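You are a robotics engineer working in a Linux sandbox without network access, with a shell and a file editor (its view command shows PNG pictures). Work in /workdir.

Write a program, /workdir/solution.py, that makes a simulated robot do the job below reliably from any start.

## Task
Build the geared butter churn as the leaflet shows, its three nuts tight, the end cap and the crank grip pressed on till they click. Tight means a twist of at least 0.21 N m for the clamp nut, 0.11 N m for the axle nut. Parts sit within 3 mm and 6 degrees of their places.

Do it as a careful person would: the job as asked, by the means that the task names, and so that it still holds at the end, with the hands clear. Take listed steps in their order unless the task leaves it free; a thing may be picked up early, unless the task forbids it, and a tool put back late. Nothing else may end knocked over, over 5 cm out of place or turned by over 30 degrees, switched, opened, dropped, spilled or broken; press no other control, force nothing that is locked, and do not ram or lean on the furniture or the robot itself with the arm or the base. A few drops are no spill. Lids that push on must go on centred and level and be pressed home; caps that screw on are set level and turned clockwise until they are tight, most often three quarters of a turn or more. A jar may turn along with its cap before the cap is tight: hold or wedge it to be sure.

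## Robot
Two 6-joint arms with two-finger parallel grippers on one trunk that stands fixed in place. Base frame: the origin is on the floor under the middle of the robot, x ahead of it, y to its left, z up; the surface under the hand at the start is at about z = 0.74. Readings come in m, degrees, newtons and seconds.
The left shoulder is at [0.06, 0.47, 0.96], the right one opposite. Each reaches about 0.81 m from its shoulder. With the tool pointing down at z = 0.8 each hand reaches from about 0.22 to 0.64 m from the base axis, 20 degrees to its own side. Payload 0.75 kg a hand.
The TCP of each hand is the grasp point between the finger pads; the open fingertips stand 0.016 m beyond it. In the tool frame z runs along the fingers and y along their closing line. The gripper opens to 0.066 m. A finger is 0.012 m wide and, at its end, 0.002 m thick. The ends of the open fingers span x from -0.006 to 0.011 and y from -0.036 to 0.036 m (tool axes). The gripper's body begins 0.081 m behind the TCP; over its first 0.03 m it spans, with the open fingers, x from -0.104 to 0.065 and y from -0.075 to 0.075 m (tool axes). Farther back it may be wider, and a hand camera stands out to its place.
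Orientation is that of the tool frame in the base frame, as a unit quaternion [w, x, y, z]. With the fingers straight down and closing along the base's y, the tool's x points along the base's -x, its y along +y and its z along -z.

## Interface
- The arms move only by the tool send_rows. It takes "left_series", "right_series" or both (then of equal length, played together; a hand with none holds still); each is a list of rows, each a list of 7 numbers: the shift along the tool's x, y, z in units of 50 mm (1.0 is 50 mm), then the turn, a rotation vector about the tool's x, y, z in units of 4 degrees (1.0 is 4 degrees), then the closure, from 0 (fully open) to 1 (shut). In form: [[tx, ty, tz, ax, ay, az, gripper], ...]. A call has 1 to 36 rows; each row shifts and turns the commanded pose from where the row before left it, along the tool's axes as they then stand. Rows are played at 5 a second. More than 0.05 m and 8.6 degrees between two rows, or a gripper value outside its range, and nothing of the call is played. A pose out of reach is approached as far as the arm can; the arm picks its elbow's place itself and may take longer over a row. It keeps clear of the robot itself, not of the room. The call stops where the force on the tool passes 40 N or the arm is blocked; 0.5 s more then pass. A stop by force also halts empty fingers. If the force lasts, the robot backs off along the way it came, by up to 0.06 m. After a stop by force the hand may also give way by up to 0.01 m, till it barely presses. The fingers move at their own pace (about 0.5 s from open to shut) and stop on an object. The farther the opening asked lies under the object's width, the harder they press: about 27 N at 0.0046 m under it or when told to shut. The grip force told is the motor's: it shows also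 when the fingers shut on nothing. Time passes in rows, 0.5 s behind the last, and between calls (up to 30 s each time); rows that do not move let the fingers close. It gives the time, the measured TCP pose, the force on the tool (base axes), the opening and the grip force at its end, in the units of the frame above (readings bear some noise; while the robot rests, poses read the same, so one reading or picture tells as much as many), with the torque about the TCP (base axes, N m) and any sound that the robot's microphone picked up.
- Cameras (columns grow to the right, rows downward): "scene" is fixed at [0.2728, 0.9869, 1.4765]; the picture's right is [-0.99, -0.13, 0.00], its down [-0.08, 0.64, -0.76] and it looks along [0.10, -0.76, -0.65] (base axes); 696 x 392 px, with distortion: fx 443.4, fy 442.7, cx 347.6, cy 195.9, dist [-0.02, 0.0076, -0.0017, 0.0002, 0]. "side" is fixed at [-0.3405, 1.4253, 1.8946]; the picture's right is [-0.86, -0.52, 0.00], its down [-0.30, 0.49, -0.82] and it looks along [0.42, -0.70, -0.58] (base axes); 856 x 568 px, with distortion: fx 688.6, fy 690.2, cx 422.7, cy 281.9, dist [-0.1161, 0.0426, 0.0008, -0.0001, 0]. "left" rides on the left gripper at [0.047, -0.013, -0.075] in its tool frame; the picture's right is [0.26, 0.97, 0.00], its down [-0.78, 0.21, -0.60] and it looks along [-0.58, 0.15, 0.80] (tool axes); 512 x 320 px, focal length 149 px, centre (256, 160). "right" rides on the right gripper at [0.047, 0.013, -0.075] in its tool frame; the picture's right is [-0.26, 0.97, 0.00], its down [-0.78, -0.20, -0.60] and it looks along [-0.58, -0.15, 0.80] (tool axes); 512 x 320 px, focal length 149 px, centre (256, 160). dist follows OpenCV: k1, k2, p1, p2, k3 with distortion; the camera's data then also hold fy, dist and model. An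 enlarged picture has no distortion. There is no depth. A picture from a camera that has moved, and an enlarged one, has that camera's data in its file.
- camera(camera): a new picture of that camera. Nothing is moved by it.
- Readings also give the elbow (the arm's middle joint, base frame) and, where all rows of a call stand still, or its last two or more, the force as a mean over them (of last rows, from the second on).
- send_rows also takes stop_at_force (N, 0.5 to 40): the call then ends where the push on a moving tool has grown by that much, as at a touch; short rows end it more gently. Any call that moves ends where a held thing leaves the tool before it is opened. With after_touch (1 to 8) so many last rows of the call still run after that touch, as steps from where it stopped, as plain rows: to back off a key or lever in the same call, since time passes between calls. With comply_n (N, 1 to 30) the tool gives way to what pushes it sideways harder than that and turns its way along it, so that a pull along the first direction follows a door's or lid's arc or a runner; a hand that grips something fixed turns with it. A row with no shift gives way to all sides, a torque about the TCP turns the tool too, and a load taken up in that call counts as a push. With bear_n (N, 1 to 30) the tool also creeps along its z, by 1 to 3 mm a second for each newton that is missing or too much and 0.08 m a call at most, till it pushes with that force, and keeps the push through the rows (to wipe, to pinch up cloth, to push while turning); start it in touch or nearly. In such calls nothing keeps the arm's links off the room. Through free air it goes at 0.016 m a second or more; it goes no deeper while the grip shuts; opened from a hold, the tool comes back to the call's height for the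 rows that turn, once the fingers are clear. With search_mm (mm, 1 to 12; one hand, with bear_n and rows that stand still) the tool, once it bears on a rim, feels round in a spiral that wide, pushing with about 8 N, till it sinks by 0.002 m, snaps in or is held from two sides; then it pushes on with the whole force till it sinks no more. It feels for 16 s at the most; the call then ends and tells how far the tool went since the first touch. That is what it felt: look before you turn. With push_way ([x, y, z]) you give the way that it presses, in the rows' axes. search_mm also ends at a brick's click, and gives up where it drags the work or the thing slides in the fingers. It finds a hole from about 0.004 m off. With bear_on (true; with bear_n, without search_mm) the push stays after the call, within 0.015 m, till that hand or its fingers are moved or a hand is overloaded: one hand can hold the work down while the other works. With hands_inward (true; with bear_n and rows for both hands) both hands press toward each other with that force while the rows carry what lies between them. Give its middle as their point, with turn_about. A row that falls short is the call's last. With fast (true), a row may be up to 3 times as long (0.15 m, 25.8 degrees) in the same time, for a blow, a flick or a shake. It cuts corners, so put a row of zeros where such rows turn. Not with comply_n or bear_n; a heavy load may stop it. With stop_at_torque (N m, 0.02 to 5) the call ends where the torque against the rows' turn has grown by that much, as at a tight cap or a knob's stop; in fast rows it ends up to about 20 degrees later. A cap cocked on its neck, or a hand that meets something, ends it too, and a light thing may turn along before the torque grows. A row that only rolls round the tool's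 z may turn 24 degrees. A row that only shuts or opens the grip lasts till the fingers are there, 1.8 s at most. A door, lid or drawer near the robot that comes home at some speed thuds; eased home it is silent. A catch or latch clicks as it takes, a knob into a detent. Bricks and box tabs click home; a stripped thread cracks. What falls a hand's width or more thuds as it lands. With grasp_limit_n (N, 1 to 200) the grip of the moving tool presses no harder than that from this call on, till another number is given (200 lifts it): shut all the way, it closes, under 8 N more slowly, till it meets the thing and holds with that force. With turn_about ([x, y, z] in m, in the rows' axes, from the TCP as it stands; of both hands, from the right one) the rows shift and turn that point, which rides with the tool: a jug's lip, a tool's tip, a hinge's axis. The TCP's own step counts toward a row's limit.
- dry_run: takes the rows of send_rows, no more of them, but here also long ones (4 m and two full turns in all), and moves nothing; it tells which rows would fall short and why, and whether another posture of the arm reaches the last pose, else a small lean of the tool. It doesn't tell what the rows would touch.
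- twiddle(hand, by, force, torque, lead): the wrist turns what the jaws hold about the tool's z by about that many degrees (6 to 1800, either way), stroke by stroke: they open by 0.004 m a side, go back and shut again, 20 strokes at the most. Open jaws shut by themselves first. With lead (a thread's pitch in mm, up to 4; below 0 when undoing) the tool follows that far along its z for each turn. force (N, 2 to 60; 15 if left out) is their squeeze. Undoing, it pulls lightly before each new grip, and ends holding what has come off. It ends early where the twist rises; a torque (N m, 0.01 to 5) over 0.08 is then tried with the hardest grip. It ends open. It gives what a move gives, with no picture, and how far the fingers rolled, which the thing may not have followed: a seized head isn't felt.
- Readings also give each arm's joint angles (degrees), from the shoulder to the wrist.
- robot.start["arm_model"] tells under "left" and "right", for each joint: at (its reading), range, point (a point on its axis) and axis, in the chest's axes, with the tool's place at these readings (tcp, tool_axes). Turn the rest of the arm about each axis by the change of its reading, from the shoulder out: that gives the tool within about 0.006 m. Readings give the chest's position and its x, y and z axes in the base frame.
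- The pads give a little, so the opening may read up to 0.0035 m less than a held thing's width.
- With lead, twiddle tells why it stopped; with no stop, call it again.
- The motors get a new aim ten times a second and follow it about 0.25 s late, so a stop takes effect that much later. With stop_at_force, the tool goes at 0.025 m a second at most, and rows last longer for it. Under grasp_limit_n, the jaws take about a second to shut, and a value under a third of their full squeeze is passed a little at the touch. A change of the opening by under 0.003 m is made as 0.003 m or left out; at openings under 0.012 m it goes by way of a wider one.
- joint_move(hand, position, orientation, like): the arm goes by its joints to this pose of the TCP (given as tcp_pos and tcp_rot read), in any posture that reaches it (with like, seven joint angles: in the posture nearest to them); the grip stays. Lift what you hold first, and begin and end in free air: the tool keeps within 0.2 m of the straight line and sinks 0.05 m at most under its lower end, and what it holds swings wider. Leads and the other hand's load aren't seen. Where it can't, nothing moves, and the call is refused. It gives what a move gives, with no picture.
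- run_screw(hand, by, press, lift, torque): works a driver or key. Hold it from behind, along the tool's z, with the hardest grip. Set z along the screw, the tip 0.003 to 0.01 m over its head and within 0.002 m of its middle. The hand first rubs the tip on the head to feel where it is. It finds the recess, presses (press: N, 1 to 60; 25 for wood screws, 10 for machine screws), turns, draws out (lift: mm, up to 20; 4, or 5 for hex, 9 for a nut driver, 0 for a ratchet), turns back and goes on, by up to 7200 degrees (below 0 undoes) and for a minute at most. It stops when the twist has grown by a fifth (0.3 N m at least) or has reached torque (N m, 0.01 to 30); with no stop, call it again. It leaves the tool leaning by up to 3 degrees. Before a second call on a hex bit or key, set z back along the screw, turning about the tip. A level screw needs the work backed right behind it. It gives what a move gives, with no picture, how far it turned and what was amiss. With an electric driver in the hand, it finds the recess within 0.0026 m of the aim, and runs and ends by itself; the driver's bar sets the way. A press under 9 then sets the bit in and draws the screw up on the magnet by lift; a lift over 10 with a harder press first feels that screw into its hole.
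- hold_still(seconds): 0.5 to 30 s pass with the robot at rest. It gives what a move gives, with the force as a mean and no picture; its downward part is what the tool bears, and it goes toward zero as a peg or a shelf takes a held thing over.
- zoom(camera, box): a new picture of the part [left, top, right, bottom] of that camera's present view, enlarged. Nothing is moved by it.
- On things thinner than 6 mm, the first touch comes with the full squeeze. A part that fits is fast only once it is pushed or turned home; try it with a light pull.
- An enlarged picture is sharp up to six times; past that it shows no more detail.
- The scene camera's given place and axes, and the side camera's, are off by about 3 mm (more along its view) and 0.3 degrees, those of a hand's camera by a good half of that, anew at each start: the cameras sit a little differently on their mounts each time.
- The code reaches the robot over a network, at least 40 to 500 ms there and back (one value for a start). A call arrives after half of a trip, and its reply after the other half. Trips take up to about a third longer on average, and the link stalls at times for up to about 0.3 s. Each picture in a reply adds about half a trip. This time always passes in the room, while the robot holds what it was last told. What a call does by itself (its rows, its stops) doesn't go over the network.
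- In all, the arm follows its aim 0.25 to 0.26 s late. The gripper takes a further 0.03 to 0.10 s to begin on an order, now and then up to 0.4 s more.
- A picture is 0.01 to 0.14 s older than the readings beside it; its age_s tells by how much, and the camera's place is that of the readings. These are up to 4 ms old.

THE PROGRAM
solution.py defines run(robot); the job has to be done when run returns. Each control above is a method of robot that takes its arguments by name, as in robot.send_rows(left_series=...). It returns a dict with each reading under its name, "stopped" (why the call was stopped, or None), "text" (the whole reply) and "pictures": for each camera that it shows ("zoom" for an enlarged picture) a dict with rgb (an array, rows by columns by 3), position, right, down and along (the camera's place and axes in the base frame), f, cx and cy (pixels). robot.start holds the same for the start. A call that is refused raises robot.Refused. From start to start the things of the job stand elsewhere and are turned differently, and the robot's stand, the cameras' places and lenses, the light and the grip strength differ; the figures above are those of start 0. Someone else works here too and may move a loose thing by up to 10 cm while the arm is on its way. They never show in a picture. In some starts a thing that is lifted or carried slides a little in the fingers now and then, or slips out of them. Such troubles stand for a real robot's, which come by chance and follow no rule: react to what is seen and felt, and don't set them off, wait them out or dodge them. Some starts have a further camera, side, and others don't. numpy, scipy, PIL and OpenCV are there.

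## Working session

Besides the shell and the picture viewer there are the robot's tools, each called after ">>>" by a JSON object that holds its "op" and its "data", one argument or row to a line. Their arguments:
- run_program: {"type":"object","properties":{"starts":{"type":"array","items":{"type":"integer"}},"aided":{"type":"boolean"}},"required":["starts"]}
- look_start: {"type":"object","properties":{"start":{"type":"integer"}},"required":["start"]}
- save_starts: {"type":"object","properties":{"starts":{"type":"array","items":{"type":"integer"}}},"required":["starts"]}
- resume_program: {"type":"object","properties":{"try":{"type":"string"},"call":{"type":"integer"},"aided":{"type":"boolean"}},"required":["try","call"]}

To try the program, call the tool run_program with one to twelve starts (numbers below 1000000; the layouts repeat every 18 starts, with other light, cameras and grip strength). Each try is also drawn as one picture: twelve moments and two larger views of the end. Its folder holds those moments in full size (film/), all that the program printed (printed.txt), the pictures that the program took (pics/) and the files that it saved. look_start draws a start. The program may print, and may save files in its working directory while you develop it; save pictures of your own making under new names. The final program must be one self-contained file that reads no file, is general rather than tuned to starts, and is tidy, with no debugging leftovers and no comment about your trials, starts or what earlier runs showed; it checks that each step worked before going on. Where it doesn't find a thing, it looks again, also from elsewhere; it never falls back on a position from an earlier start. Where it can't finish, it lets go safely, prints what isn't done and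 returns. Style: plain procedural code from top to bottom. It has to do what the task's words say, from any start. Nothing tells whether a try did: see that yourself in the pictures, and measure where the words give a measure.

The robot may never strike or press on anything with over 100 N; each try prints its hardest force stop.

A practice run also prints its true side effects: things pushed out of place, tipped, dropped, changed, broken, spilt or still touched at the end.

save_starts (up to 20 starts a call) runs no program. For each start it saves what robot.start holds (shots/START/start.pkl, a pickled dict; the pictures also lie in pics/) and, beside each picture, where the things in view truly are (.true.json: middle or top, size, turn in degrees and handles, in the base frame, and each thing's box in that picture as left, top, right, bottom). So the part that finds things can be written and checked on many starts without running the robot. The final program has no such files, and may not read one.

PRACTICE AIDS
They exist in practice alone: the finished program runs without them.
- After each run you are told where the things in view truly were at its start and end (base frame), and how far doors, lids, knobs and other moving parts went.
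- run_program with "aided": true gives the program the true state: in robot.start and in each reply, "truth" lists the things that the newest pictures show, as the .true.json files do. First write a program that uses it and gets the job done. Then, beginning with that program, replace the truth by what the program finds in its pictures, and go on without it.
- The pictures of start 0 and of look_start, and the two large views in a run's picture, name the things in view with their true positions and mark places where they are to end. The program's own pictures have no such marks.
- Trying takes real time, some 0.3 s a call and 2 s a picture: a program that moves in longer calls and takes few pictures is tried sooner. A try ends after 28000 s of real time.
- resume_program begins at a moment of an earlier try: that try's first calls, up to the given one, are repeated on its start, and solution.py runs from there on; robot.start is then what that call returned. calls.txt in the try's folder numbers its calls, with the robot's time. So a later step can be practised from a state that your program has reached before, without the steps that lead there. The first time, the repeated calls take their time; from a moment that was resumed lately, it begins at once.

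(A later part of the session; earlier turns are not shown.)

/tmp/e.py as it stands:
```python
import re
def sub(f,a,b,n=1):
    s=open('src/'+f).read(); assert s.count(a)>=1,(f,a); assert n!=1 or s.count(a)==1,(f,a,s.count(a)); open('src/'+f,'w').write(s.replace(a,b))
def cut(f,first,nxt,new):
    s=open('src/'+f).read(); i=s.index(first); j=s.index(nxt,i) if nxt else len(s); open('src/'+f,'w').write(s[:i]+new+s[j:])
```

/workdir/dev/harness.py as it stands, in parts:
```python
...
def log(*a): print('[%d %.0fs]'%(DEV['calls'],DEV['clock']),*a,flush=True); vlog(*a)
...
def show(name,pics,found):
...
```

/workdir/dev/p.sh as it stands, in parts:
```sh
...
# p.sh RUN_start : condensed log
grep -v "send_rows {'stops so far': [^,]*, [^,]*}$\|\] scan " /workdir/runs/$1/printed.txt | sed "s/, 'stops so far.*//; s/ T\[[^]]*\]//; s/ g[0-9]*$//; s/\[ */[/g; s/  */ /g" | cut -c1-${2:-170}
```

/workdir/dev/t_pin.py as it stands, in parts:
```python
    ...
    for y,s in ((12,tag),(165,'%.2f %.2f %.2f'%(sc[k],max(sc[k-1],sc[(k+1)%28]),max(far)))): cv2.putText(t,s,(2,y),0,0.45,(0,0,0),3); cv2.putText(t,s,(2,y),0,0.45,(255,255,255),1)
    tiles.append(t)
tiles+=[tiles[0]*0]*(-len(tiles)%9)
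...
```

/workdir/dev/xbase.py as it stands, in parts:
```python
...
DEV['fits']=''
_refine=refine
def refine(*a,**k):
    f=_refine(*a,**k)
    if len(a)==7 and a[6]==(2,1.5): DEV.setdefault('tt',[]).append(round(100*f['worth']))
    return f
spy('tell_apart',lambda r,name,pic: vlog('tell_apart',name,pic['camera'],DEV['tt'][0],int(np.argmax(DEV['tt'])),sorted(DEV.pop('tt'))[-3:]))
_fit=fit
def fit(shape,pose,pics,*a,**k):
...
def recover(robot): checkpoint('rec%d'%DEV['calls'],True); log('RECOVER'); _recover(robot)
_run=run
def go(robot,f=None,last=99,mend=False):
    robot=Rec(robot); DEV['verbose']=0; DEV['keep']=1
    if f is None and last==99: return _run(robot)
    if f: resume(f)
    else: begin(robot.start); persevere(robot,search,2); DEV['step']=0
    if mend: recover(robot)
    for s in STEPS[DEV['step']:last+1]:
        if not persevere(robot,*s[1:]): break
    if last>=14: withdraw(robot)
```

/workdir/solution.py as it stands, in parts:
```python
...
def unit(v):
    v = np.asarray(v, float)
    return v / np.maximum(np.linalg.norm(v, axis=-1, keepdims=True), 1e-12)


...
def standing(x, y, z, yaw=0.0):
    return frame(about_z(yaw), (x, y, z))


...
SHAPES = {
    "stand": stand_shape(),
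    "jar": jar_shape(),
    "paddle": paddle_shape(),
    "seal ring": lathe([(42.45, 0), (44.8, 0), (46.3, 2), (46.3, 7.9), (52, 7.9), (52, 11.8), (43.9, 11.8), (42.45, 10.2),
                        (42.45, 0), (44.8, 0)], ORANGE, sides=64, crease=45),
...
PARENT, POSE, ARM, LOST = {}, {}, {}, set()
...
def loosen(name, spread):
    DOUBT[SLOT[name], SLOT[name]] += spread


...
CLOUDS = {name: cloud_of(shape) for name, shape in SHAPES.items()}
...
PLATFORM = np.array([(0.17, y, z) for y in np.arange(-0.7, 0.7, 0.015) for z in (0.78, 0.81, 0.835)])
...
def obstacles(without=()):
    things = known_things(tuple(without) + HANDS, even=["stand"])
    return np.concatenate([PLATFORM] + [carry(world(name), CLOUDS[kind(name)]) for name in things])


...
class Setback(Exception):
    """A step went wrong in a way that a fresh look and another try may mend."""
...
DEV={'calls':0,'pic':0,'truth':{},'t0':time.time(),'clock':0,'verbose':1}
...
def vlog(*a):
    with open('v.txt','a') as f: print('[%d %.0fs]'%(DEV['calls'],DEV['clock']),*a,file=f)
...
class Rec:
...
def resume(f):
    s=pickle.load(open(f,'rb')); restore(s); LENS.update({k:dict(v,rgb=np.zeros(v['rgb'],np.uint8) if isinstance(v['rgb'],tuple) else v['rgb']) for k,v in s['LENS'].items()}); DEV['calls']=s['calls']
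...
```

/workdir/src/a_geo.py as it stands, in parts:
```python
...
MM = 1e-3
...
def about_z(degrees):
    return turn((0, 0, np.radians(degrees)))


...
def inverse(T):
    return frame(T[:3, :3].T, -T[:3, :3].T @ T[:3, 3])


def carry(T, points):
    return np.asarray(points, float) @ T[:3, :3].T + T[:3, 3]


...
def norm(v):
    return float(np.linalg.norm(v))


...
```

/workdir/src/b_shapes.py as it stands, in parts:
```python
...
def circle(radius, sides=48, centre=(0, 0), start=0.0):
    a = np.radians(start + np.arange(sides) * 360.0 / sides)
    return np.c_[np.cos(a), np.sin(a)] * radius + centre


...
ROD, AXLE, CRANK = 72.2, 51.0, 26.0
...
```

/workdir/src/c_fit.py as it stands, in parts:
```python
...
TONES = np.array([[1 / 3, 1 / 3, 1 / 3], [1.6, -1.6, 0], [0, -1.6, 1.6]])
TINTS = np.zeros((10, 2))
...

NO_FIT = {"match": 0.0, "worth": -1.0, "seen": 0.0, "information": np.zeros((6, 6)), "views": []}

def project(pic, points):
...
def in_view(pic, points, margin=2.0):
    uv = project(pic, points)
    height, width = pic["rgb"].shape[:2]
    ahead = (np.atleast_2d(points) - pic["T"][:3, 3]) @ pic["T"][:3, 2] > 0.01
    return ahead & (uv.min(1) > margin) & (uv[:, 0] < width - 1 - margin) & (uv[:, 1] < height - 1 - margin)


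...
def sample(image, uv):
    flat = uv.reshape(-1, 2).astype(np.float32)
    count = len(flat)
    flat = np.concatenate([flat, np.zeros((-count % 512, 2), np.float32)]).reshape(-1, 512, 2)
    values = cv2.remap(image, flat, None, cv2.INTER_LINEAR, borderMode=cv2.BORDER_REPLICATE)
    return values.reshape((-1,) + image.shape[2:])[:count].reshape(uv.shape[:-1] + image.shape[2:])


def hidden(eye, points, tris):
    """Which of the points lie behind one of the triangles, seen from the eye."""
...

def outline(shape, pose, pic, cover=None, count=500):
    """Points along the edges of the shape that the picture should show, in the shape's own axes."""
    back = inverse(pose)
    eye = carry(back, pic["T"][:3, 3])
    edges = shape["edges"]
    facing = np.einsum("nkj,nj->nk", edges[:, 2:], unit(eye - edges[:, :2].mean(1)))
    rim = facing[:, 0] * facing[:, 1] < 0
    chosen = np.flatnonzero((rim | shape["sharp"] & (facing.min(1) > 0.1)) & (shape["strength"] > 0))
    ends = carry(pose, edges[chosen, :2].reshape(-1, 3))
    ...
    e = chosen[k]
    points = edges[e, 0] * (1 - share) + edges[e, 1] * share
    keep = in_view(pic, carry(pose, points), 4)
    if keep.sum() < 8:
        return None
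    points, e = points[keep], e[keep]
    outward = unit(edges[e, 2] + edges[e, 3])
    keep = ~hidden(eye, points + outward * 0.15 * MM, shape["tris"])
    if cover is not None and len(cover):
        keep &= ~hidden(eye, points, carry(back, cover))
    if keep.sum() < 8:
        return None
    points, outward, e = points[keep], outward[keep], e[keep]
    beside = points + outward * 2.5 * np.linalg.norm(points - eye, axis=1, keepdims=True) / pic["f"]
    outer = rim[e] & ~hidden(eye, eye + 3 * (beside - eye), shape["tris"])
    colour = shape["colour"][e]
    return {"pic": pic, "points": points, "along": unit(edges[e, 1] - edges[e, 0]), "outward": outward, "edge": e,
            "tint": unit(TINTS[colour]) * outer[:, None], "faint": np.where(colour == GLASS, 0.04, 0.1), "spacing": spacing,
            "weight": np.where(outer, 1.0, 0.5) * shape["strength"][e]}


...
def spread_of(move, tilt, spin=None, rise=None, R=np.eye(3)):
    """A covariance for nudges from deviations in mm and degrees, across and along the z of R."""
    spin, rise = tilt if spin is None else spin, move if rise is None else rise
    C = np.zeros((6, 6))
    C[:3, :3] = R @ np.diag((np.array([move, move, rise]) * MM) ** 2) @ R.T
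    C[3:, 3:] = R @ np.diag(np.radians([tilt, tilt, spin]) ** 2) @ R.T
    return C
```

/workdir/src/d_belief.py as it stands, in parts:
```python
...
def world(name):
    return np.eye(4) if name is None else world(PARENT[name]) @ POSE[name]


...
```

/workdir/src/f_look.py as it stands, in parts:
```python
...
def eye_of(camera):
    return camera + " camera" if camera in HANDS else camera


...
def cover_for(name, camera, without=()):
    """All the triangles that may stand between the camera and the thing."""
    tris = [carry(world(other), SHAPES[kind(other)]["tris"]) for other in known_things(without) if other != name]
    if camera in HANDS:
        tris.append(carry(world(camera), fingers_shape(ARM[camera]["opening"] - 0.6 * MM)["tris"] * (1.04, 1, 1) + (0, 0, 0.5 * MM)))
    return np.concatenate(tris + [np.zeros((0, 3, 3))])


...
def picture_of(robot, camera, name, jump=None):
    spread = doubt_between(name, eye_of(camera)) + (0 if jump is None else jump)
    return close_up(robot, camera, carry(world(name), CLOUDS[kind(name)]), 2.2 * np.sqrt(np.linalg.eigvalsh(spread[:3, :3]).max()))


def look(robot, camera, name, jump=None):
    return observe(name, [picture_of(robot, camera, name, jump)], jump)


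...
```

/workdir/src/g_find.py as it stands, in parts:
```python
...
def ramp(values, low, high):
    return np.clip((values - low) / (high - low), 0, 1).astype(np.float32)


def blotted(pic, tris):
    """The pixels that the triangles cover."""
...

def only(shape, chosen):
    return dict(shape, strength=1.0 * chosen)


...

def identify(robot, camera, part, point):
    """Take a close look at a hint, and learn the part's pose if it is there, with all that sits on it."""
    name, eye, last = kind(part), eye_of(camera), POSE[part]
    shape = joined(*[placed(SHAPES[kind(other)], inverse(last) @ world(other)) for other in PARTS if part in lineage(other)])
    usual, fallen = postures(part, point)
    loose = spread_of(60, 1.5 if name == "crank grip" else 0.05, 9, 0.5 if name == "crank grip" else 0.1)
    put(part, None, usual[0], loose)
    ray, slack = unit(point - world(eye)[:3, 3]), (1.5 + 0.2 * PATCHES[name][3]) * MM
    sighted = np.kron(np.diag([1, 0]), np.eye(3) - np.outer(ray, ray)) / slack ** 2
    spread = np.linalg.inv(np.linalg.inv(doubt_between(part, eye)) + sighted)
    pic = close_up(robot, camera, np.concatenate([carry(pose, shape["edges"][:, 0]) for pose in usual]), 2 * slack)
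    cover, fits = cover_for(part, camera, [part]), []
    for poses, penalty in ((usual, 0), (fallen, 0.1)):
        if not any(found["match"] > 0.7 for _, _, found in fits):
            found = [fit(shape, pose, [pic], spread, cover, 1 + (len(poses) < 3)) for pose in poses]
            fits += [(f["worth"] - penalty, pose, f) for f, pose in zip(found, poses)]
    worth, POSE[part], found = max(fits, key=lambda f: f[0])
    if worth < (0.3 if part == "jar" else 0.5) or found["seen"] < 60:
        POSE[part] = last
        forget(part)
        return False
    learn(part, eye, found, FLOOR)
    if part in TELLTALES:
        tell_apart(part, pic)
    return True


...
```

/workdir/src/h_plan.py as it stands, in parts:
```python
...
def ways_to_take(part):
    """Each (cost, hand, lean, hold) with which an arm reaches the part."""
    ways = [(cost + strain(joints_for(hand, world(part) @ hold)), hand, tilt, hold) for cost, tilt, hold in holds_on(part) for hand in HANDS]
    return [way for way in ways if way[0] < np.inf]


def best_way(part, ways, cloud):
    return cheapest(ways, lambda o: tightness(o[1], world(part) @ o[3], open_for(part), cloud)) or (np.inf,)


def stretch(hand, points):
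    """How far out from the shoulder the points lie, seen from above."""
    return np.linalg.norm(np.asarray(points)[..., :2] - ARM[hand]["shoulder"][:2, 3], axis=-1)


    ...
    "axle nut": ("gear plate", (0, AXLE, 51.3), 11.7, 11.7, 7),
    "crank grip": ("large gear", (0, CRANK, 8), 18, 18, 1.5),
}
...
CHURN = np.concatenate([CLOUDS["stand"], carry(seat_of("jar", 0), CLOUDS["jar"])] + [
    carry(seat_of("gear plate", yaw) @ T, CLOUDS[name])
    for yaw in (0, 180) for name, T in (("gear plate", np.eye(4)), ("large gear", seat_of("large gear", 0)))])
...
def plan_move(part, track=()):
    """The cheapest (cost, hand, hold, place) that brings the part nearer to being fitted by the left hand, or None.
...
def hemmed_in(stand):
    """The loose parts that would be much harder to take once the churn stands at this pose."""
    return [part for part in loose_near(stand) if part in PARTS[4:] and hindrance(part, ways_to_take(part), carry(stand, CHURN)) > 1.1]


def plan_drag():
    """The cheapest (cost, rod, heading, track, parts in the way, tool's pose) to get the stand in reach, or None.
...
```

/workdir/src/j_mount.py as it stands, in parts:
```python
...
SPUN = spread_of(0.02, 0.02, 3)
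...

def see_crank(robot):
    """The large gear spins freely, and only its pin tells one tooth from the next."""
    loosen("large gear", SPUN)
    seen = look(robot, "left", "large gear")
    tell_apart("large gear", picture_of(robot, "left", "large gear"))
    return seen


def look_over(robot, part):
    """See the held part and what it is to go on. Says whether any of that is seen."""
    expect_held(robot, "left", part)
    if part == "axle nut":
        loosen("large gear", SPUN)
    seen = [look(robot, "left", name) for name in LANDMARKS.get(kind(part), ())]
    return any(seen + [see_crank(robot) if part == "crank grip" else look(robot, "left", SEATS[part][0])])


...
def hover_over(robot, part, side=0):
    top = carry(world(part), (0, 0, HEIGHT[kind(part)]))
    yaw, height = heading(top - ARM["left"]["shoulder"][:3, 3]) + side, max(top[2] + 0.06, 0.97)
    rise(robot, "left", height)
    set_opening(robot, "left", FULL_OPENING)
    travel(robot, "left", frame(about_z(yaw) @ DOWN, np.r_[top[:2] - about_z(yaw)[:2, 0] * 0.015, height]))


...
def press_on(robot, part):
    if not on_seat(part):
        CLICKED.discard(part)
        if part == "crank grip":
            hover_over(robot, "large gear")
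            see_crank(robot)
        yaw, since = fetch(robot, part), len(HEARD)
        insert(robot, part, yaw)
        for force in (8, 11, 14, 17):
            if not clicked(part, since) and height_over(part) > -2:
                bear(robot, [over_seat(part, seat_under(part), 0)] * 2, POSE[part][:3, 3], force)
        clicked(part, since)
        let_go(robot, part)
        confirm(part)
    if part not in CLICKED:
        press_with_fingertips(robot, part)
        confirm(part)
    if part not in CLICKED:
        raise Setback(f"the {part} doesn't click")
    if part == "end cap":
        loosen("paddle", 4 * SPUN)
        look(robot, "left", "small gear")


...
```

View /tmp/a.png

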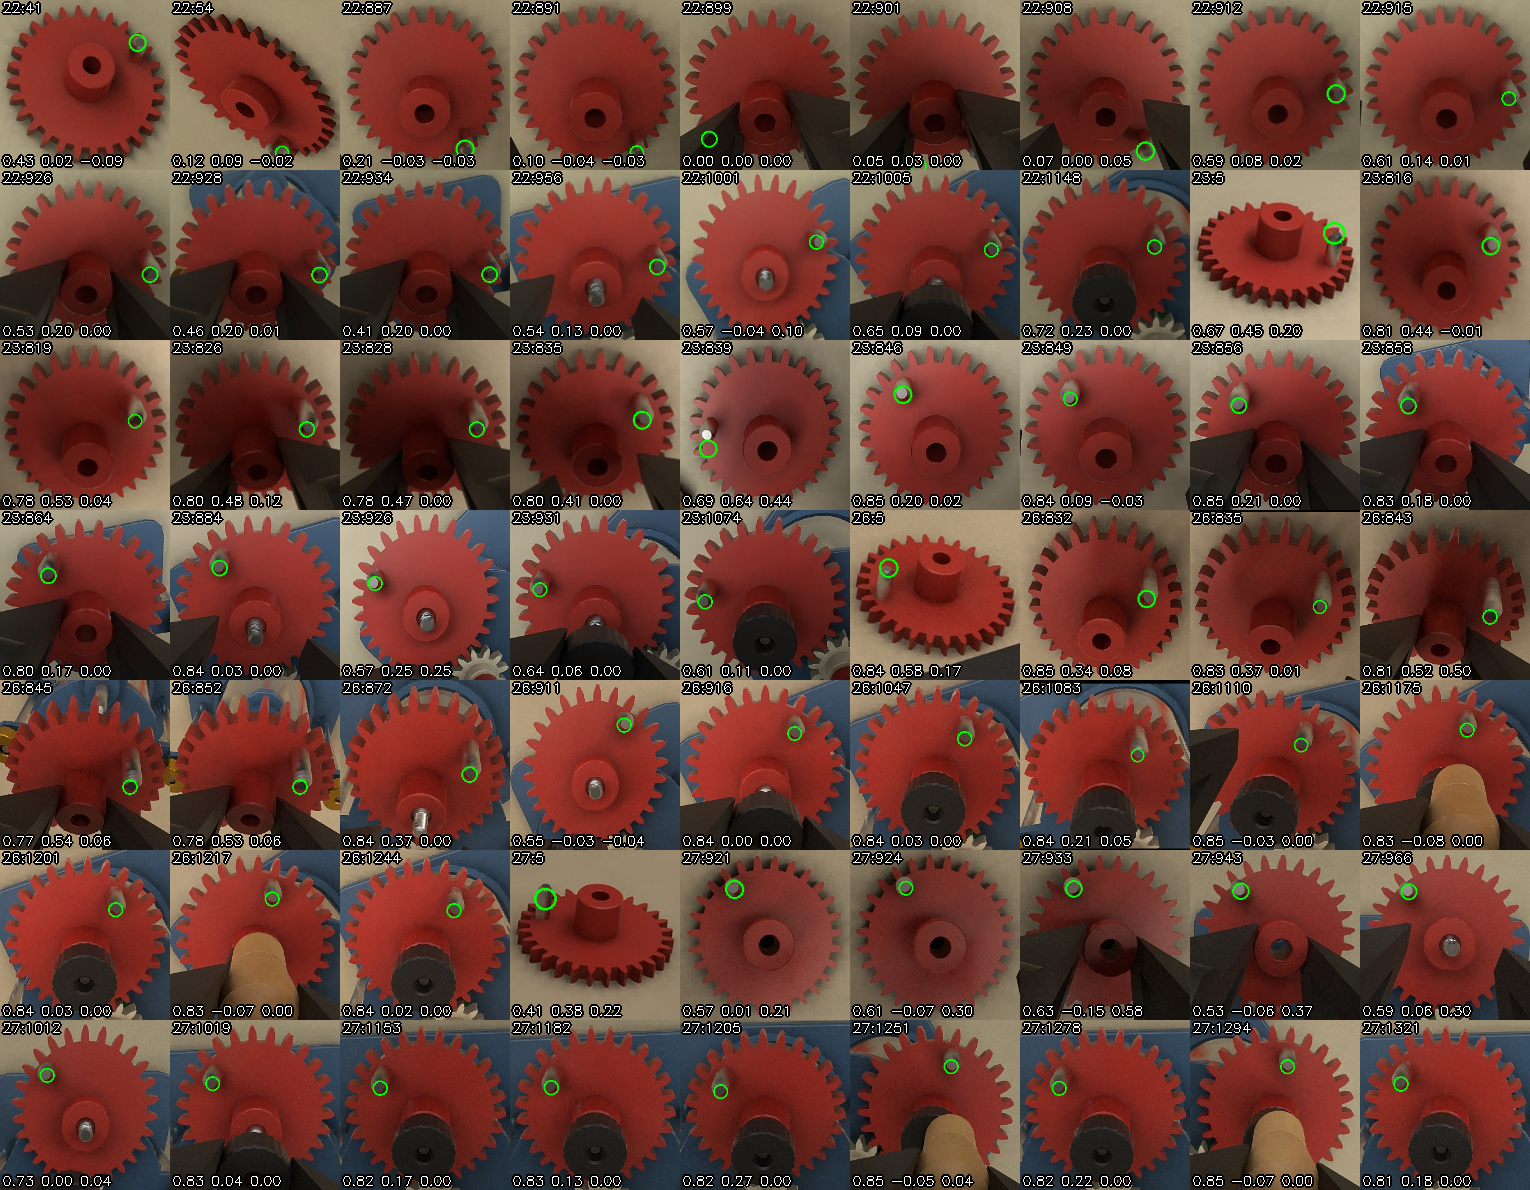

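```bash
cd /workdir; cat > /tmp/pinf.py <<'E'
def pin_scores(pic):
    """For each tooth's turn of the large gear, how much its face lacks red where the pin would then show."""
    pose = world("large gear")
    eye = carry(inverse(pose), pic["T"][:3, 3])
    pin = np.array([(x, CRANK + y, z) for x, y in circle(1.5, 6) for z in range(13, 27, 2)]) * MM
    points = np.concatenate([pin @ about_z(k * 360 / 28).T for k in range(28)])
    behind = eye + (points - eye) * (eye[2] - 8 * MM) / (eye[2] - points[:, 2:])
    cover = cover_for("large gear", pic["camera"])
    free = cv2.erode(1 - blotted(pic, cover[carry(inverse(pose), cover)[:, :, 2].max(1) > 9 * MM]), np.ones((9, 9)))
    points = carry(pose, points)
    uv = project(pic, points)
    usable = sample(free, uv) * in_view(pic, points) * (np.hypot(behind[:, 0], behind[:, 1]) < 31.5 * MM)
    redness = np.log(cv2.GaussianBlur(pic["rgb"].astype(np.float32), (0, 0), 1.5) + 14) @ TONES[1].astype(np.float32)
    width = int(0.011 * pic["f"] / norm(eye)) | 1
    around = sample(cv2.dilate(redness, np.ones((width, width))), uv)
    return (usable * (ramp(1 - sample(redness, uv) / np.maximum(around, 0.3), 0.2, 0.55) - 0.15)).reshape(28, -1).mean(1)
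E
rm -f /tmp/a.png; sed -i 's/    tiles.append(t)/    tiles.append(t); print(tag,"%.2f %.2f %.2f"%(sc[k],max(sc[k-1],sc[(k+1)%28]),max(far)),end=" | ")/' dev/t_pin.py; python3 dev/t_pin.py 0 80
```

```text
22:41 0.36 -0.05 -0.09 | 22:54 0.05 0.00 -0.02 | 22:887 0.09 -0.07 -0.06 | 22:891 0.02 -0.05 -0.04 | 22:899 0.00 0.00 0.00 | 22:901 0.00 0.00 0.00 | 22:908 0.02 -0.03 0.00 | 22:912 0.55 0.04 -0.06 | 22:915 0.58 0.12 -0.04 | 22:926 0.50 0.17 0.00 | 22:928 0.37 0.17 0.00 | 22:934 0.35 0.17 0.00 | 22:956 0.45 0.09 0.00 | 22:1001 0.53 -0.10 -0.01 | 22:1005 0.56 0.07 0.00 | 22:1148 0.63 0.18 0.00 | 23:5 0.63 0.44 0.17 | 23:816 0.80 0.18 -0.04 | 23:819 0.76 0.30 -0.03 | 23:826 0.79 0.43 0.00 | 23:828 0.76 0.43 0.00 | 23:835 0.78 0.34 0.00 | 23:839 0.68 0.29 0.02 | 23:846 0.84 -0.03 -0.06 | 23:849 0.84 0.02 -0.04 | 23:856 0.84 0.14 0.00 | 23:858 0.76 0.13 0.00 | 23:864 0.70 0.13 0.00 | 23:884 0.82 0.01 0.00 | 23:926 0.56 0.03 -0.03 | 23:931 0.60 0.04 0.00 | 23:1074 0.56 0.09 0.00 | 26:5 0.81 0.57 0.17 | 26:832 0.83 0.32 -0.02 | 26:835 0.81 0.37 -0.01 | 26:843 0.79 0.51 0.01 | 26:845 0.71 0.50 0.02 | 26:852 0.72 0.51 0.02 | 26:872 0.79 0.35 0.00 | 26:911 0.50 -0.15 -0.04 | 26:916 0.82 -0.03 0.00 | 26:1047 0.83 -0.00 0.00 | 26:1083 0.83 0.16 0.05 | 26:1110 0.84 -0.04 0.00 | 26:1175 0.82 -0.10 0.00 | 26:1201 0.82 0.01 0.00 | 26:1217 0.82 -0.09 0.00 | 26:1244 0.83 -0.01 0.00 | 27:5 0.33 0.31 0.01 | 27:921 0.61 -0.15 -0.14 | 27:924 0.58 -0.05 -0.11 | 27:933 0.57 -0.05 0.00 | 27:943 0.54 0.01 0.00 | 27:966 0.61 -0.06 0.00 | 27:1012 0.70 -0.11 -0.00 | 27:1019 0.78 0.01 0.00 | 27:1153 0.77 0.14 0.00 | 27:1182 0.79 0.11 0.00 | 27:1205 0.79 0.24 0.00 | 27:1251 0.84 -0.13 0.00 | 27:1278 0.77 0.19 0.00 | 27:1294 0.84 -0.12 0.00 | 27:1321 0.76 0.14 0.00 | 27:1340 0.54 0.37 0.00 | 21:50 0.03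 -0.03 -0.03 | 21:727 -0.02 -0.06 -0.06 | 21:730 -0.03 -0.04 -0.04 | 21:736 0.00 0.00 0.00 | 21:738 0.00 0.00 0.00 | 21:746 0.00 0.00 -0.01 | 21:750 0.85 0.03 -0.06 | 21:757 0.69 0.05 -0.06 | 21:760 0.66 0.11 -0.04 | 21:766 0.61 0.27 0.00 | 21:772 0.46 0.13 0.00 | 21:786 0.13 0.00 0.00 | 21:807 0.75 0.49 -0.03 | 21:818 0.63 0.04 -0.06 | 21:821 0.54 0.08 -0.04 | 21:829 0.56 0.14 0.00 | 
```

```bash
cd /workdir; cat > /tmp/e2.py <<'E'
exec(open('/tmp/e.py').read())
cut('g_find.py','def only(shape','def identify',open('/tmp/pinf.py').read()+'''

def bore_scores(pic):
    """For each tooth's turn of the small gear, how well its square bore fits."""
    shape, cover = SHAPES["small gear"], cover_for("small gear", pic["camera"])
    bore = dict(shape, strength=1.0 * (np.abs(shape["edges"][:, 0, :2]).max(1) < 4 * MM))
    poses = [world("small gear") @ standing(0, 0, 0, yaw) for yaw in (0, 30, 60)]
    return [refine(bore, pose, [pic], spread_of(0.3, 0.3), pose, cover, (2, 1.5))["worth"] for pose in poses]


TELLTALES = {"large gear": (pin_scores, 360 / 28), "small gear": (bore_scores, 30)}


def tell_apart(gear, pic):
    """A gear turned by a tooth looks the same but for one feature. Go by that feature, and say whether it is plain."""
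    pic["T"], (scores_of, tooth) = world(eye_of(pic["camera"])), TELLTALES[gear]
    scores = scores_of(pic)
    best = int(np.argmax(scores)) * (max(scores) > scores[0] + 0.1)
    POSE[gear] = POSE[gear] @ standing(0, 0, 0, best * tooth)
    return scores[best] > 0.3


''')
sub('c_fit.py','''    outer = rim[e] & ~hidden(eye, eye + 3 * (beside - eye), shape["tris"])
    colour = shape["colour"][e]
''','''    outer = rim[e] & ~hidden(eye, eye + 3 * (beside - eye), shape["tris"])
    on_bare_table = outer & ~hidden(eye, eye + 3 * (beside - eye), cover)
    colour = shape["colour"][e]
''')
sub('c_fit.py','unit(TINTS[colour]) * outer[:, None], "faint"','unit(TINTS[colour]) * on_bare_table[:, None], "faint"')
sub('c_fit.py','''    if cover is not None and len(cover):
        keep &= ~hidden(eye, points, carry(back, cover))
''','''    cover = carry(back, cover)
    keep &= ~hidden(eye, points, cover)
''')
sub('c_fit.py','cover=None','cover=NOTHING',0)
sub('c_fit.py','NO_FIT = {','NOTHING = np.zeros((0, 3, 3))\nNO_FIT = {')
sub('f_look.py','np.concatenate(tris + [np.zeros((0, 3, 3))])','np.concatenate(tris + [NOTHING])')
sub('h_plan.py','(0, CRANK, 8), 18, 18, 1.5)','(0, CRANK, 8), 38, 18, 1.5)')
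cut('j_mount.py','def see_crank','def look_over','''def see_crank(robot):
    """The large gear spins freely, so see how it stands now. Says whether its pin is seen."""
    loosen("large gear", SPUN)
    return look(robot, "left", "large gear") and tell_apart("large gear", picture_of(robot, "left", "large gear"))


def find_crank(robot):
    for side in (0, 100, -100, 160):
        hover_over(robot, "large gear", side)
        look(robot, "left", "gear plate")
        if see_crank(robot):
            return
    raise Setback("the large gear's pin isn't seen")


''')
sub('j_mount.py','''            hover_over(robot, "large gear")
            see_crank(robot)
''','''            find_crank(robot)
''')
E
python3 /tmp/e2.py
python3 - <<'E'
s=open('/workdir/dev/xbase.py').read()
a=s.index("_refine=refine"); b=s.index("_fit=fit")
s=s[:a]+"""for _k,(_f,_t) in list(TELLTALES.items()): TELLTALES[_k]=((lambda f,k:lambda pic:(lambda s:(vlog('tell_apart',k,pic['camera'],'%.2f'%s[0],int(np.argmax(s)),np.sort(s)[-3:].round(2)),s)[1])(f(pic)))(_f,_k),_t)
"""+s[b:]
a=s.index("_run=run")
s=s[:a]+'''_run=run
def go(robot,f=None,last=99,mend=False):
    out=sys.stdout; sys.stdout=open('log.txt','w')
    try: go2(robot,f,last,mend)
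    finally:
        sys.stdout.close(); sys.stdout=out; seen={}
        for l in open('log.txt'):
            if l.startswith(('Setback','Not done')) or 'thud' in l or 'crack' in l: l=l.strip().replace('Setback: ','')[:70]; seen[l]=seen.get(l,0)+1
        print('real %.0f; '%(time.time()-DEV['t0'])+'; '.join('%dx %s'%(n,l) for l,n in list(seen.items())[:9]))
def go2(robot,f,last,mend):
'''+s[s.index("    robot=Rec(robot); DEV['verbose']=0"):]
open('/workdir/dev/xbase.py','w').write(s)
E
sed -i 's#/printed.txt#/$( [ -f /workdir/runs/$1/log.txt ] \&\& echo log || echo printed).txt#' dev/p.sh; dev/mk.sh; python3 dev/lint.py; dev/p.sh 034_start24 | sed -n 1,8p
cat > /tmp/t.py <<'E'
exec(open('/workdir/solution.py').read())
resume('/workdir/runs/034_start24/cp/step0.pkl')
here=world('stand')
for p in ('bush','clamp nut 1','clamp nut 2'):
    w=ways_to_take(p); print(p,world(p)[:2,3],stretch('left',world(p)[:3,3]),len(w),best_way(p,w,PLATFORM)[:3],best_way(p,w,carry(here,CLOUDS['stand']))[:3],best_way(p,w,obstacles([p]))[:3])
pl=plan_drag(); print(pl[:3],len(pl[3]),pl[4],hemmed_in(pl[3][-1]))
resume('/workdir/runs/034_start24/cp/step1.pkl')
p='bush'; w=ways_to_take(p); print(world(p)[:2,3],len(w),best_way(p,w,PLATFORM)[:3],best_way(p,w,obstacles([p]))[:3],best_way(p,w,carry(world('stand'),CHURN))[:3],plan_move(p) is not None)
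E
python3 /tmp/t.py
```

```text
2258 lines
[45 49s] surveyed []
[45 49s] STEP 0 real 56
[58 76s] took left seal ring tilt 0 in hand [0.2 -0.1 -0.7 0.4 -0.2 0.6] w9.0
[67 89s] set down seal ring [-1. -1.4 -0. -0. 0. 0. ] [579. 439.] err [1. 3. -0.] yaw 40/138 tilt 0/0
[120 158s] dragged 110 240 mm [-3.5 -4.7 0. 0. 0. 3.1] [436. 205.] err [4. -1. -3.] yaw -71/-71 tilt 0/0
[141 190s] dragged 220 30 mm [-1.2 1. -0. 0. -0. -2.7] [423. 190.] err [3. -1. -3.] yaw -83/-83 tilt 0/0
[141 190s] STEP 1 jar real 166
[155 211s] took left jar tilt 1 in hand [0.8 1.3 1.4 -0.6 0. 0.6] w3.6
bush [0.64 0.03] 0.7277937254385953 0 (inf,) (inf,) (inf,)
clamp nut 1 [ 0.29 -0.04] 0.5616941461915861 326 (np.float64(0.013086108147239716), 'right', 0) (np.float64(0.013086108147239716), 'right', 0) (np.float64(0.013086108147239716), 'right', 0)
clamp nut 2 [ 0.64 -0.07] 0.7883564119749212 10 (np.float64(2.1671075101050574), 'right', 44) (np.float64(3.417986924630512), 'right', 44) (np.float64(3.417986924630512), 'right', 44)
(np.float64(5.823208687317622), 1, 110) 17 ['seal ring'] []
[0.64 0.03] 0 (inf,) (inf,) (inf,) False
```

```bash
cd /workdir; ls; wc -l src/*; ls runs | tail -20
```

```text
bak
dev
pics
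runs
shots
solution.py
src
start0
   90 src/a_geo.py
  154 src/b_shapes.py
  238 src/c_fit.py
  142 src/d_belief.py
  238 src/e_move.py
  108 src/f_look.py
  245 src/g_find.py
  325 src/h_plan.py
  158 src/i_handle.py
  336 src/j_mount.py
   88 src/k_main.py
 2122 total
025_start0
026_start0
027_start0
028_start0
029_start0
030_start0
031_start19
031_start20
032_start19
032_start20
032_start21
033_start19
033_start20
033_start21
034_start22
034_start23
034_start24
034_start25
034_start26
034_start27
```

```bash
cd /workdir; cat src/a_geo.py src/b_shapes.py
```

```text
import time

import cv2
import numpy as np
from scipy.spatial.transform import Rotation

MM = 1e-3
UP = np.array([0.0, 0.0, 1.0])
DOWN = np.diag([-1.0, 1.0, -1.0])


# ---------------------------------------------------------------- poses

def frame(R=np.eye(3), p=(0, 0, 0)):
    T = np.eye(4)
    T[:3, :3] = R
    T[:3, 3] = p
    return T


def shift(x=0.0, y=0.0, z=0.0):
    return frame(p=(x, y, z))


def turn(vector):
    return cv2.Rodrigues(np.array(vector, float))[0]


def turn_of(R):
    return Rotation.from_matrix(R).as_rotvec()


def about_z(degrees):
    return turn((0, 0, np.radians(degrees)))


def about_y(degrees):
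    return turn((0, np.radians(degrees), 0))


def about_x(degrees):
    return turn((np.radians(degrees), 0, 0))


def inverse(T):
    return frame(T[:3, :3].T, -T[:3, :3].T @ T[:3, 3])


def carry(T, points):
    return np.asarray(points, float) @ T[:3, :3].T + T[:3, 3]


def unit(v):
    v = np.asarray(v, float)
    return v / np.maximum(np.linalg.norm(v, axis=-1, keepdims=True), 1e-12)


def norm(v):
    return float(np.linalg.norm(v))


def heading(v):
    return float(np.degrees(np.arctan2(v[1], v[0])))


def wrap(degrees, period=360.0):
    return (degrees + period / 2) % period - period / 2


def angle_between(a, b):
    return float(np.degrees(np.arccos(np.clip(unit(a) @ unit(b), -1, 1))))


def swing(a, b):
    """The smallest rotation that takes direction a to direction b."""
    return turn(unit(np.cross(a, b)) * np.radians(angle_between(a, b)))


def nudge(T, step):
    """T turned about its own origin by step[3:] and moved by step[:3], both in outer axes."""
    return frame(turn(step[3:]) @ T[:3, :3], T[:3, 3] + step[:3])


def gap(A, B):
    """The step for nudge that takes A to B."""
    return np.r_[B[:3, 3] - A[:3, 3], turn_of(B[:3, :3] @ A[:3, :3].T)]


def standing(x, y, z, yaw=0.0):
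    return frame(about_z(yaw), (x, y, z))


# ---------------------------------------------------------------- shapes of the parts (mm)

def loft(rings, colour, crease=25.0, strength=1.0):
    """A surface through closed rings of points, listed from the underside out, up and in again."""
    V = np.array(rings, float) * MM
    W = np.roll(V, -1, axis=1)
    normal = unit(np.cross(W[1:] - V[:-1], V[1:] - W[:-1]))
    tris = np.concatenate([np.stack([V[:-1], W[:-1], W[1:]], 2).reshape(-1, 3, 3),
                           np.stack([V[:-1], W[1:], V[1:]], 2).reshape(-1, 3, 3)])
    tris = tris[np.linalg.norm(np.cross(tris[:, 1] - tris[:, 0], tris[:, 2] - tris[:, 0]), axis=1) > 1e-12]
    edges = np.concatenate([np.stack([V[1:-1], W[1:-1], normal[:-1], normal[1:]], 2).reshape(-1, 4, 3),
                            np.stack([V[:-1], V[1:], normal, np.roll(normal, 1, axis=1)], 2).reshape(-1, 4, 3)])
    bend = np.degrees(np.arccos(np.clip((edges[:, 2] * edges[:, 3]).sum(1), -1, 1)))
    real = (bend > 0.5) & (np.linalg.norm(edges[:, 1] - edges[:, 0], axis=1) > 1e-6)
    n = int(real.sum())
    return {"tris": tris, "edges": edges[real], "sharp": bend[real] > crease,
            "colour": np.full(n, colour), "strength": np.full(n, strength)}


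def circle(radius, sides=48, centre=(0, 0), start=0.0):
    a = np.radians(start + np.arange(sides) * 360.0 / sides)
    return np.c_[np.cos(a), np.sin(a)] * radius + centre


def level(outline, z):
    return np.c_[outline, np.full(len(outline), float(z))]


def lathe(profile, colour, centre=(0, 0), sides=48, start=0.0, **options):
    return loft([level(circle(r, sides, centre, start), z) for r, z in profile], colour, **options)


def slab(outline, low, high, colour, **options):
    middle = outline * 0 + outline.mean(0)
    return loft([level(middle, low), level(outline, low), level(outline, high), level(middle, high)], colour, **options)


def joined(*shapes):
    return {key: np.concatenate([s[key] for s in shapes]) for key in shapes[0]}


def placed(shape, T):
    edges = shape["edges"] @ T[:3, :3].T
    edges[:, :2] += T[:3, 3]
    return dict(shape, tris=carry(T, shape["tris"]), edges=edges)


def arc(radius, first, last, pieces, centre=(0, 0)):
    a = np.radians(np.linspace(first, last, pieces + 1))
    return np.c_[np.cos(a), np.sin(a)] * radius + centre


def teeth(count, flank, phase=0.0):
    """A gear's outline from one flank, given as (radius, half width) from root to tip."""
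    tooth = [(r, -np.arcsin(w / r)) for r, w in flank] + [(r, np.arcsin(w / r)) for r, w in flank[::-1]]
    return np.array([(r * np.cos(a + b), r * np.sin(a + b))
                     for b in np.radians(phase + np.arange(count) * 360.0 / count) for r, a in tooth])


def hole(radius, low, high, colour, centre=(0, 0), sides=20):
    return lathe([(radius + 0.1, high), (radius, high), (radius, low), (radius + 0.1, low)], colour, centre, sides, crease=45)


def knob(radius, collar, collar_top, bore, colour):
    """A nut or bush: a round body on a narrower collar, bored through."""
    return lathe([(bore, 0), (collar, 0), (collar, collar_top), (radius - 0.6, collar_top), (radius, collar_top + 0.6),
                  (radius, 15.4), (radius - 0.6, 16), (bore + 0.9, 16), (bore, 15.1), (bore, 0), (collar, 0)], colour, crease=40)


def stand_shape():
    corners = ((70, 42), (-70, 42), (-70, -42), (70, -42))
    base = np.concatenate([arc(20, 90 * k, 90 * k + 90, 3, c) for k, c in enumerate(corners)])
    ring = lathe([(58, 12.3), (58, 25), (53.4, 25), (53.2, 18), (53.2, 12.3), (58, 12.3)], BLUE)
    rods = [lathe([(4, 12.3), (4, 146), (3, 147), (0, 147)], STEEL, (x, 0), 16, crease=50) for x in (-ROD, ROD)]
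    return joined(slab(base, 2.7, 12.3, BLUE), ring, *rods)


def jar_shape():
    wall = lathe([(0, 0), (47, 0), (50, 4.2), (50, 110), (46.45, 110), (46.45, 7.6), (0, 7.6)], GLASS, sides=64, crease=60)
    pin = lathe([(3, 7.6), (3, 44.3), (1, 46), (0, 46)], STEEL, sides=12, crease=70)
    return joined(dict(wall, tris=wall["tris"][:0]), pin)


def paddle_shape():
    corners = ((36, 62), (-36, 62), (-36, 4), (36, 4))
    face = np.concatenate([arc(4, 90 * k, 90 * k + 90, 2, c) for k, c in enumerate(corners)])
    blade = placed(slab(face, -3, 3, WOOD, crease=60), frame(about_x(90)))
    square = 2.9 * np.sqrt(2)
    return joined(blade, placed(blade, frame(about_z(90))),
                  lathe([(0, 0), (9, 0), (9, 71), (6.5, 74), (0, 74)], WOOD, sides=24, crease=70),
                  lathe([(4, 74), (4, 124), (0, 124)], STEEL, sides=16),
                  lathe([(square, 124), (square, 141), (0.7 * square, 144), (0, 144)], STEEL, sides=4, start=45),
                  lathe([(2, 144), (2, 149.8), (1.1, 151), (0, 151)], STEEL, sides=12, crease=70))


def plate_shape():
    rim = np.concatenate([arc(14, -90, 90, 8, (ROD, 0)), arc(53.15, 15.3, 72.4, 8), arc(16.1, -1.1, 181.1, 10, (0, AXLE))[1:-1],
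                          arc(53.15, 107.6, 164.7, 8), arc(14, 90, 270, 8, (-ROD, 0)), arc(53.15, 195.3, 344.7, 20)])
    return joined(slab(rim, 7.4, 12.6, BLUE, crease=40), hole(8.75, 7.4, 12.6, BLUE, sides=24),
                  hole(4.9, 7.4, 12.6, BLUE, (ROD, 0)), hole(4.9, 7.4, 12.6, BLUE, (-ROD, 0)),
                  lathe([(38, 0), (41, 0), (41, 7)], BLUE, strength=0.0),
                  lathe([(11, 12.6), (11, 22.9), (0, 22.9)], BLUE, (0, AXLE), 24),
                  lathe([(4, 22.9), (4, 51.2), (2.6, 51.3), (2.6, 62), (1.6, 63), (0, 63)], STEEL, (0, AXLE), 16))


def small_gear_shape():
    bore = circle(3.3 * np.sqrt(2), 4, start=45)
    return joined(slab(teeth(12, [(12, 1.83), (15.24, 1.57), (17.46, 0.55)]), 0, 8, WHITE, crease=40),
                  lathe([(9, 8), (9, 18), (0, 18)], WHITE), loft([level(bore * 1.02, 18), level(bore, 18), level(bore, 0)], WHITE))


def large_gear_shape():
    return joined(slab(teeth(28, [(32.08, 1.95), (35.29, 1.57), (37.42, 0.58)]), 0, 8, RED, crease=40),
                  lathe([(11, 8), (11, 28), (4.3, 28), (4.3, 0)], RED),
                  lathe([(2.9, 8), (2.9, 24.5), (1.7, 26), (0, 26)], STEEL, (0, CRANK), 16))


def leaflet_shape():
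    board = slab(np.array([(210, 0), (210, 302), (-210, 302), (-210, 0)]), -3, 0, WHITE)
    return placed(board, frame(about_x(60), (0, -94 * MM, 3 * MM)))


def fingers_shape(opening):
    """Both fingers in the tool's axes. Their inner faces lean apart toward the palm."""
    face = np.array([(-1.4, 16), (8.7, 16), (19.3, -39), *arc(7.5, 45, -75, 5, (20.7, -50.5)),
                     (19.3, -60), (19.3, -81), (-19.3, -81), (-19.3, -59), (-24, -57), (-25.5, -52)])
    inner = np.c_[face[:, 0], 0.1013 * (16 - face[:, 1]), face[:, 1]]
    outer = np.c_[face[:, 0], [2, 2, 26.2] + [25.5] * 6 + [27, 28, 24, 24, 24, 24], face[:, 1]]
    one = placed(loft([inner * 0 + inner.mean(0), inner, outer, outer * 0 + outer.mean(0)], BLACK, crease=50), shift(y=opening / 2))
    one["strength"] = 1.0 * (one["edges"][:, :2, 2].max(1) > -45 * MM)
    return joined(one, dict(one, tris=(one["tris"] * (1, -1, 1))[:, ::-1], edges=one["edges"] * (1, -1, 1)))


ROD, AXLE, CRANK = 72.2, 51.0, 26.0
BLUE, STEEL, GLASS, WOOD, ORANGE, BRASS, GREEN, WHITE, RED, BLACK = range(10)
SHAPES = {
    "stand": stand_shape(),
    "jar": jar_shape(),
    "paddle": paddle_shape(),
    "seal ring": lathe([(42.45, 0), (44.8, 0), (46.3, 2), (46.3, 7.9), (52, 7.9), (52, 11.8), (43.9, 11.8), (42.45, 10.2),
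                        (42.45, 0), (44.8, 0)], ORANGE, sides=64, crease=45),
    "gear plate": plate_shape(),
    "clamp nut": knob(13.7, 8, 4, 4.2, BRASS),
    "bush": knob(11.9, 8, 6, 4.3, GREEN),
    "small gear": small_gear_shape(),
    "end cap": lathe([(0, 0), (7.45, 0), (7.85, 0.4), (7.85, 13), (4.9, 15), (0, 15)], RED, crease=60),
    "large gear": large_gear_shape(),
    "axle nut": knob(12.3, 7.5, 4, 3.3, BLACK),
    "crank grip": lathe([(0, 0), (8.7, 0), (9.5, 0.8), (9.5, 20), (11.5, 36), (10.4, 44.3), (5.2, 48), (0, 48)],
                        WOOD, sides=32, crease=70),
    "leaflet": leaflet_shape(),
}
```

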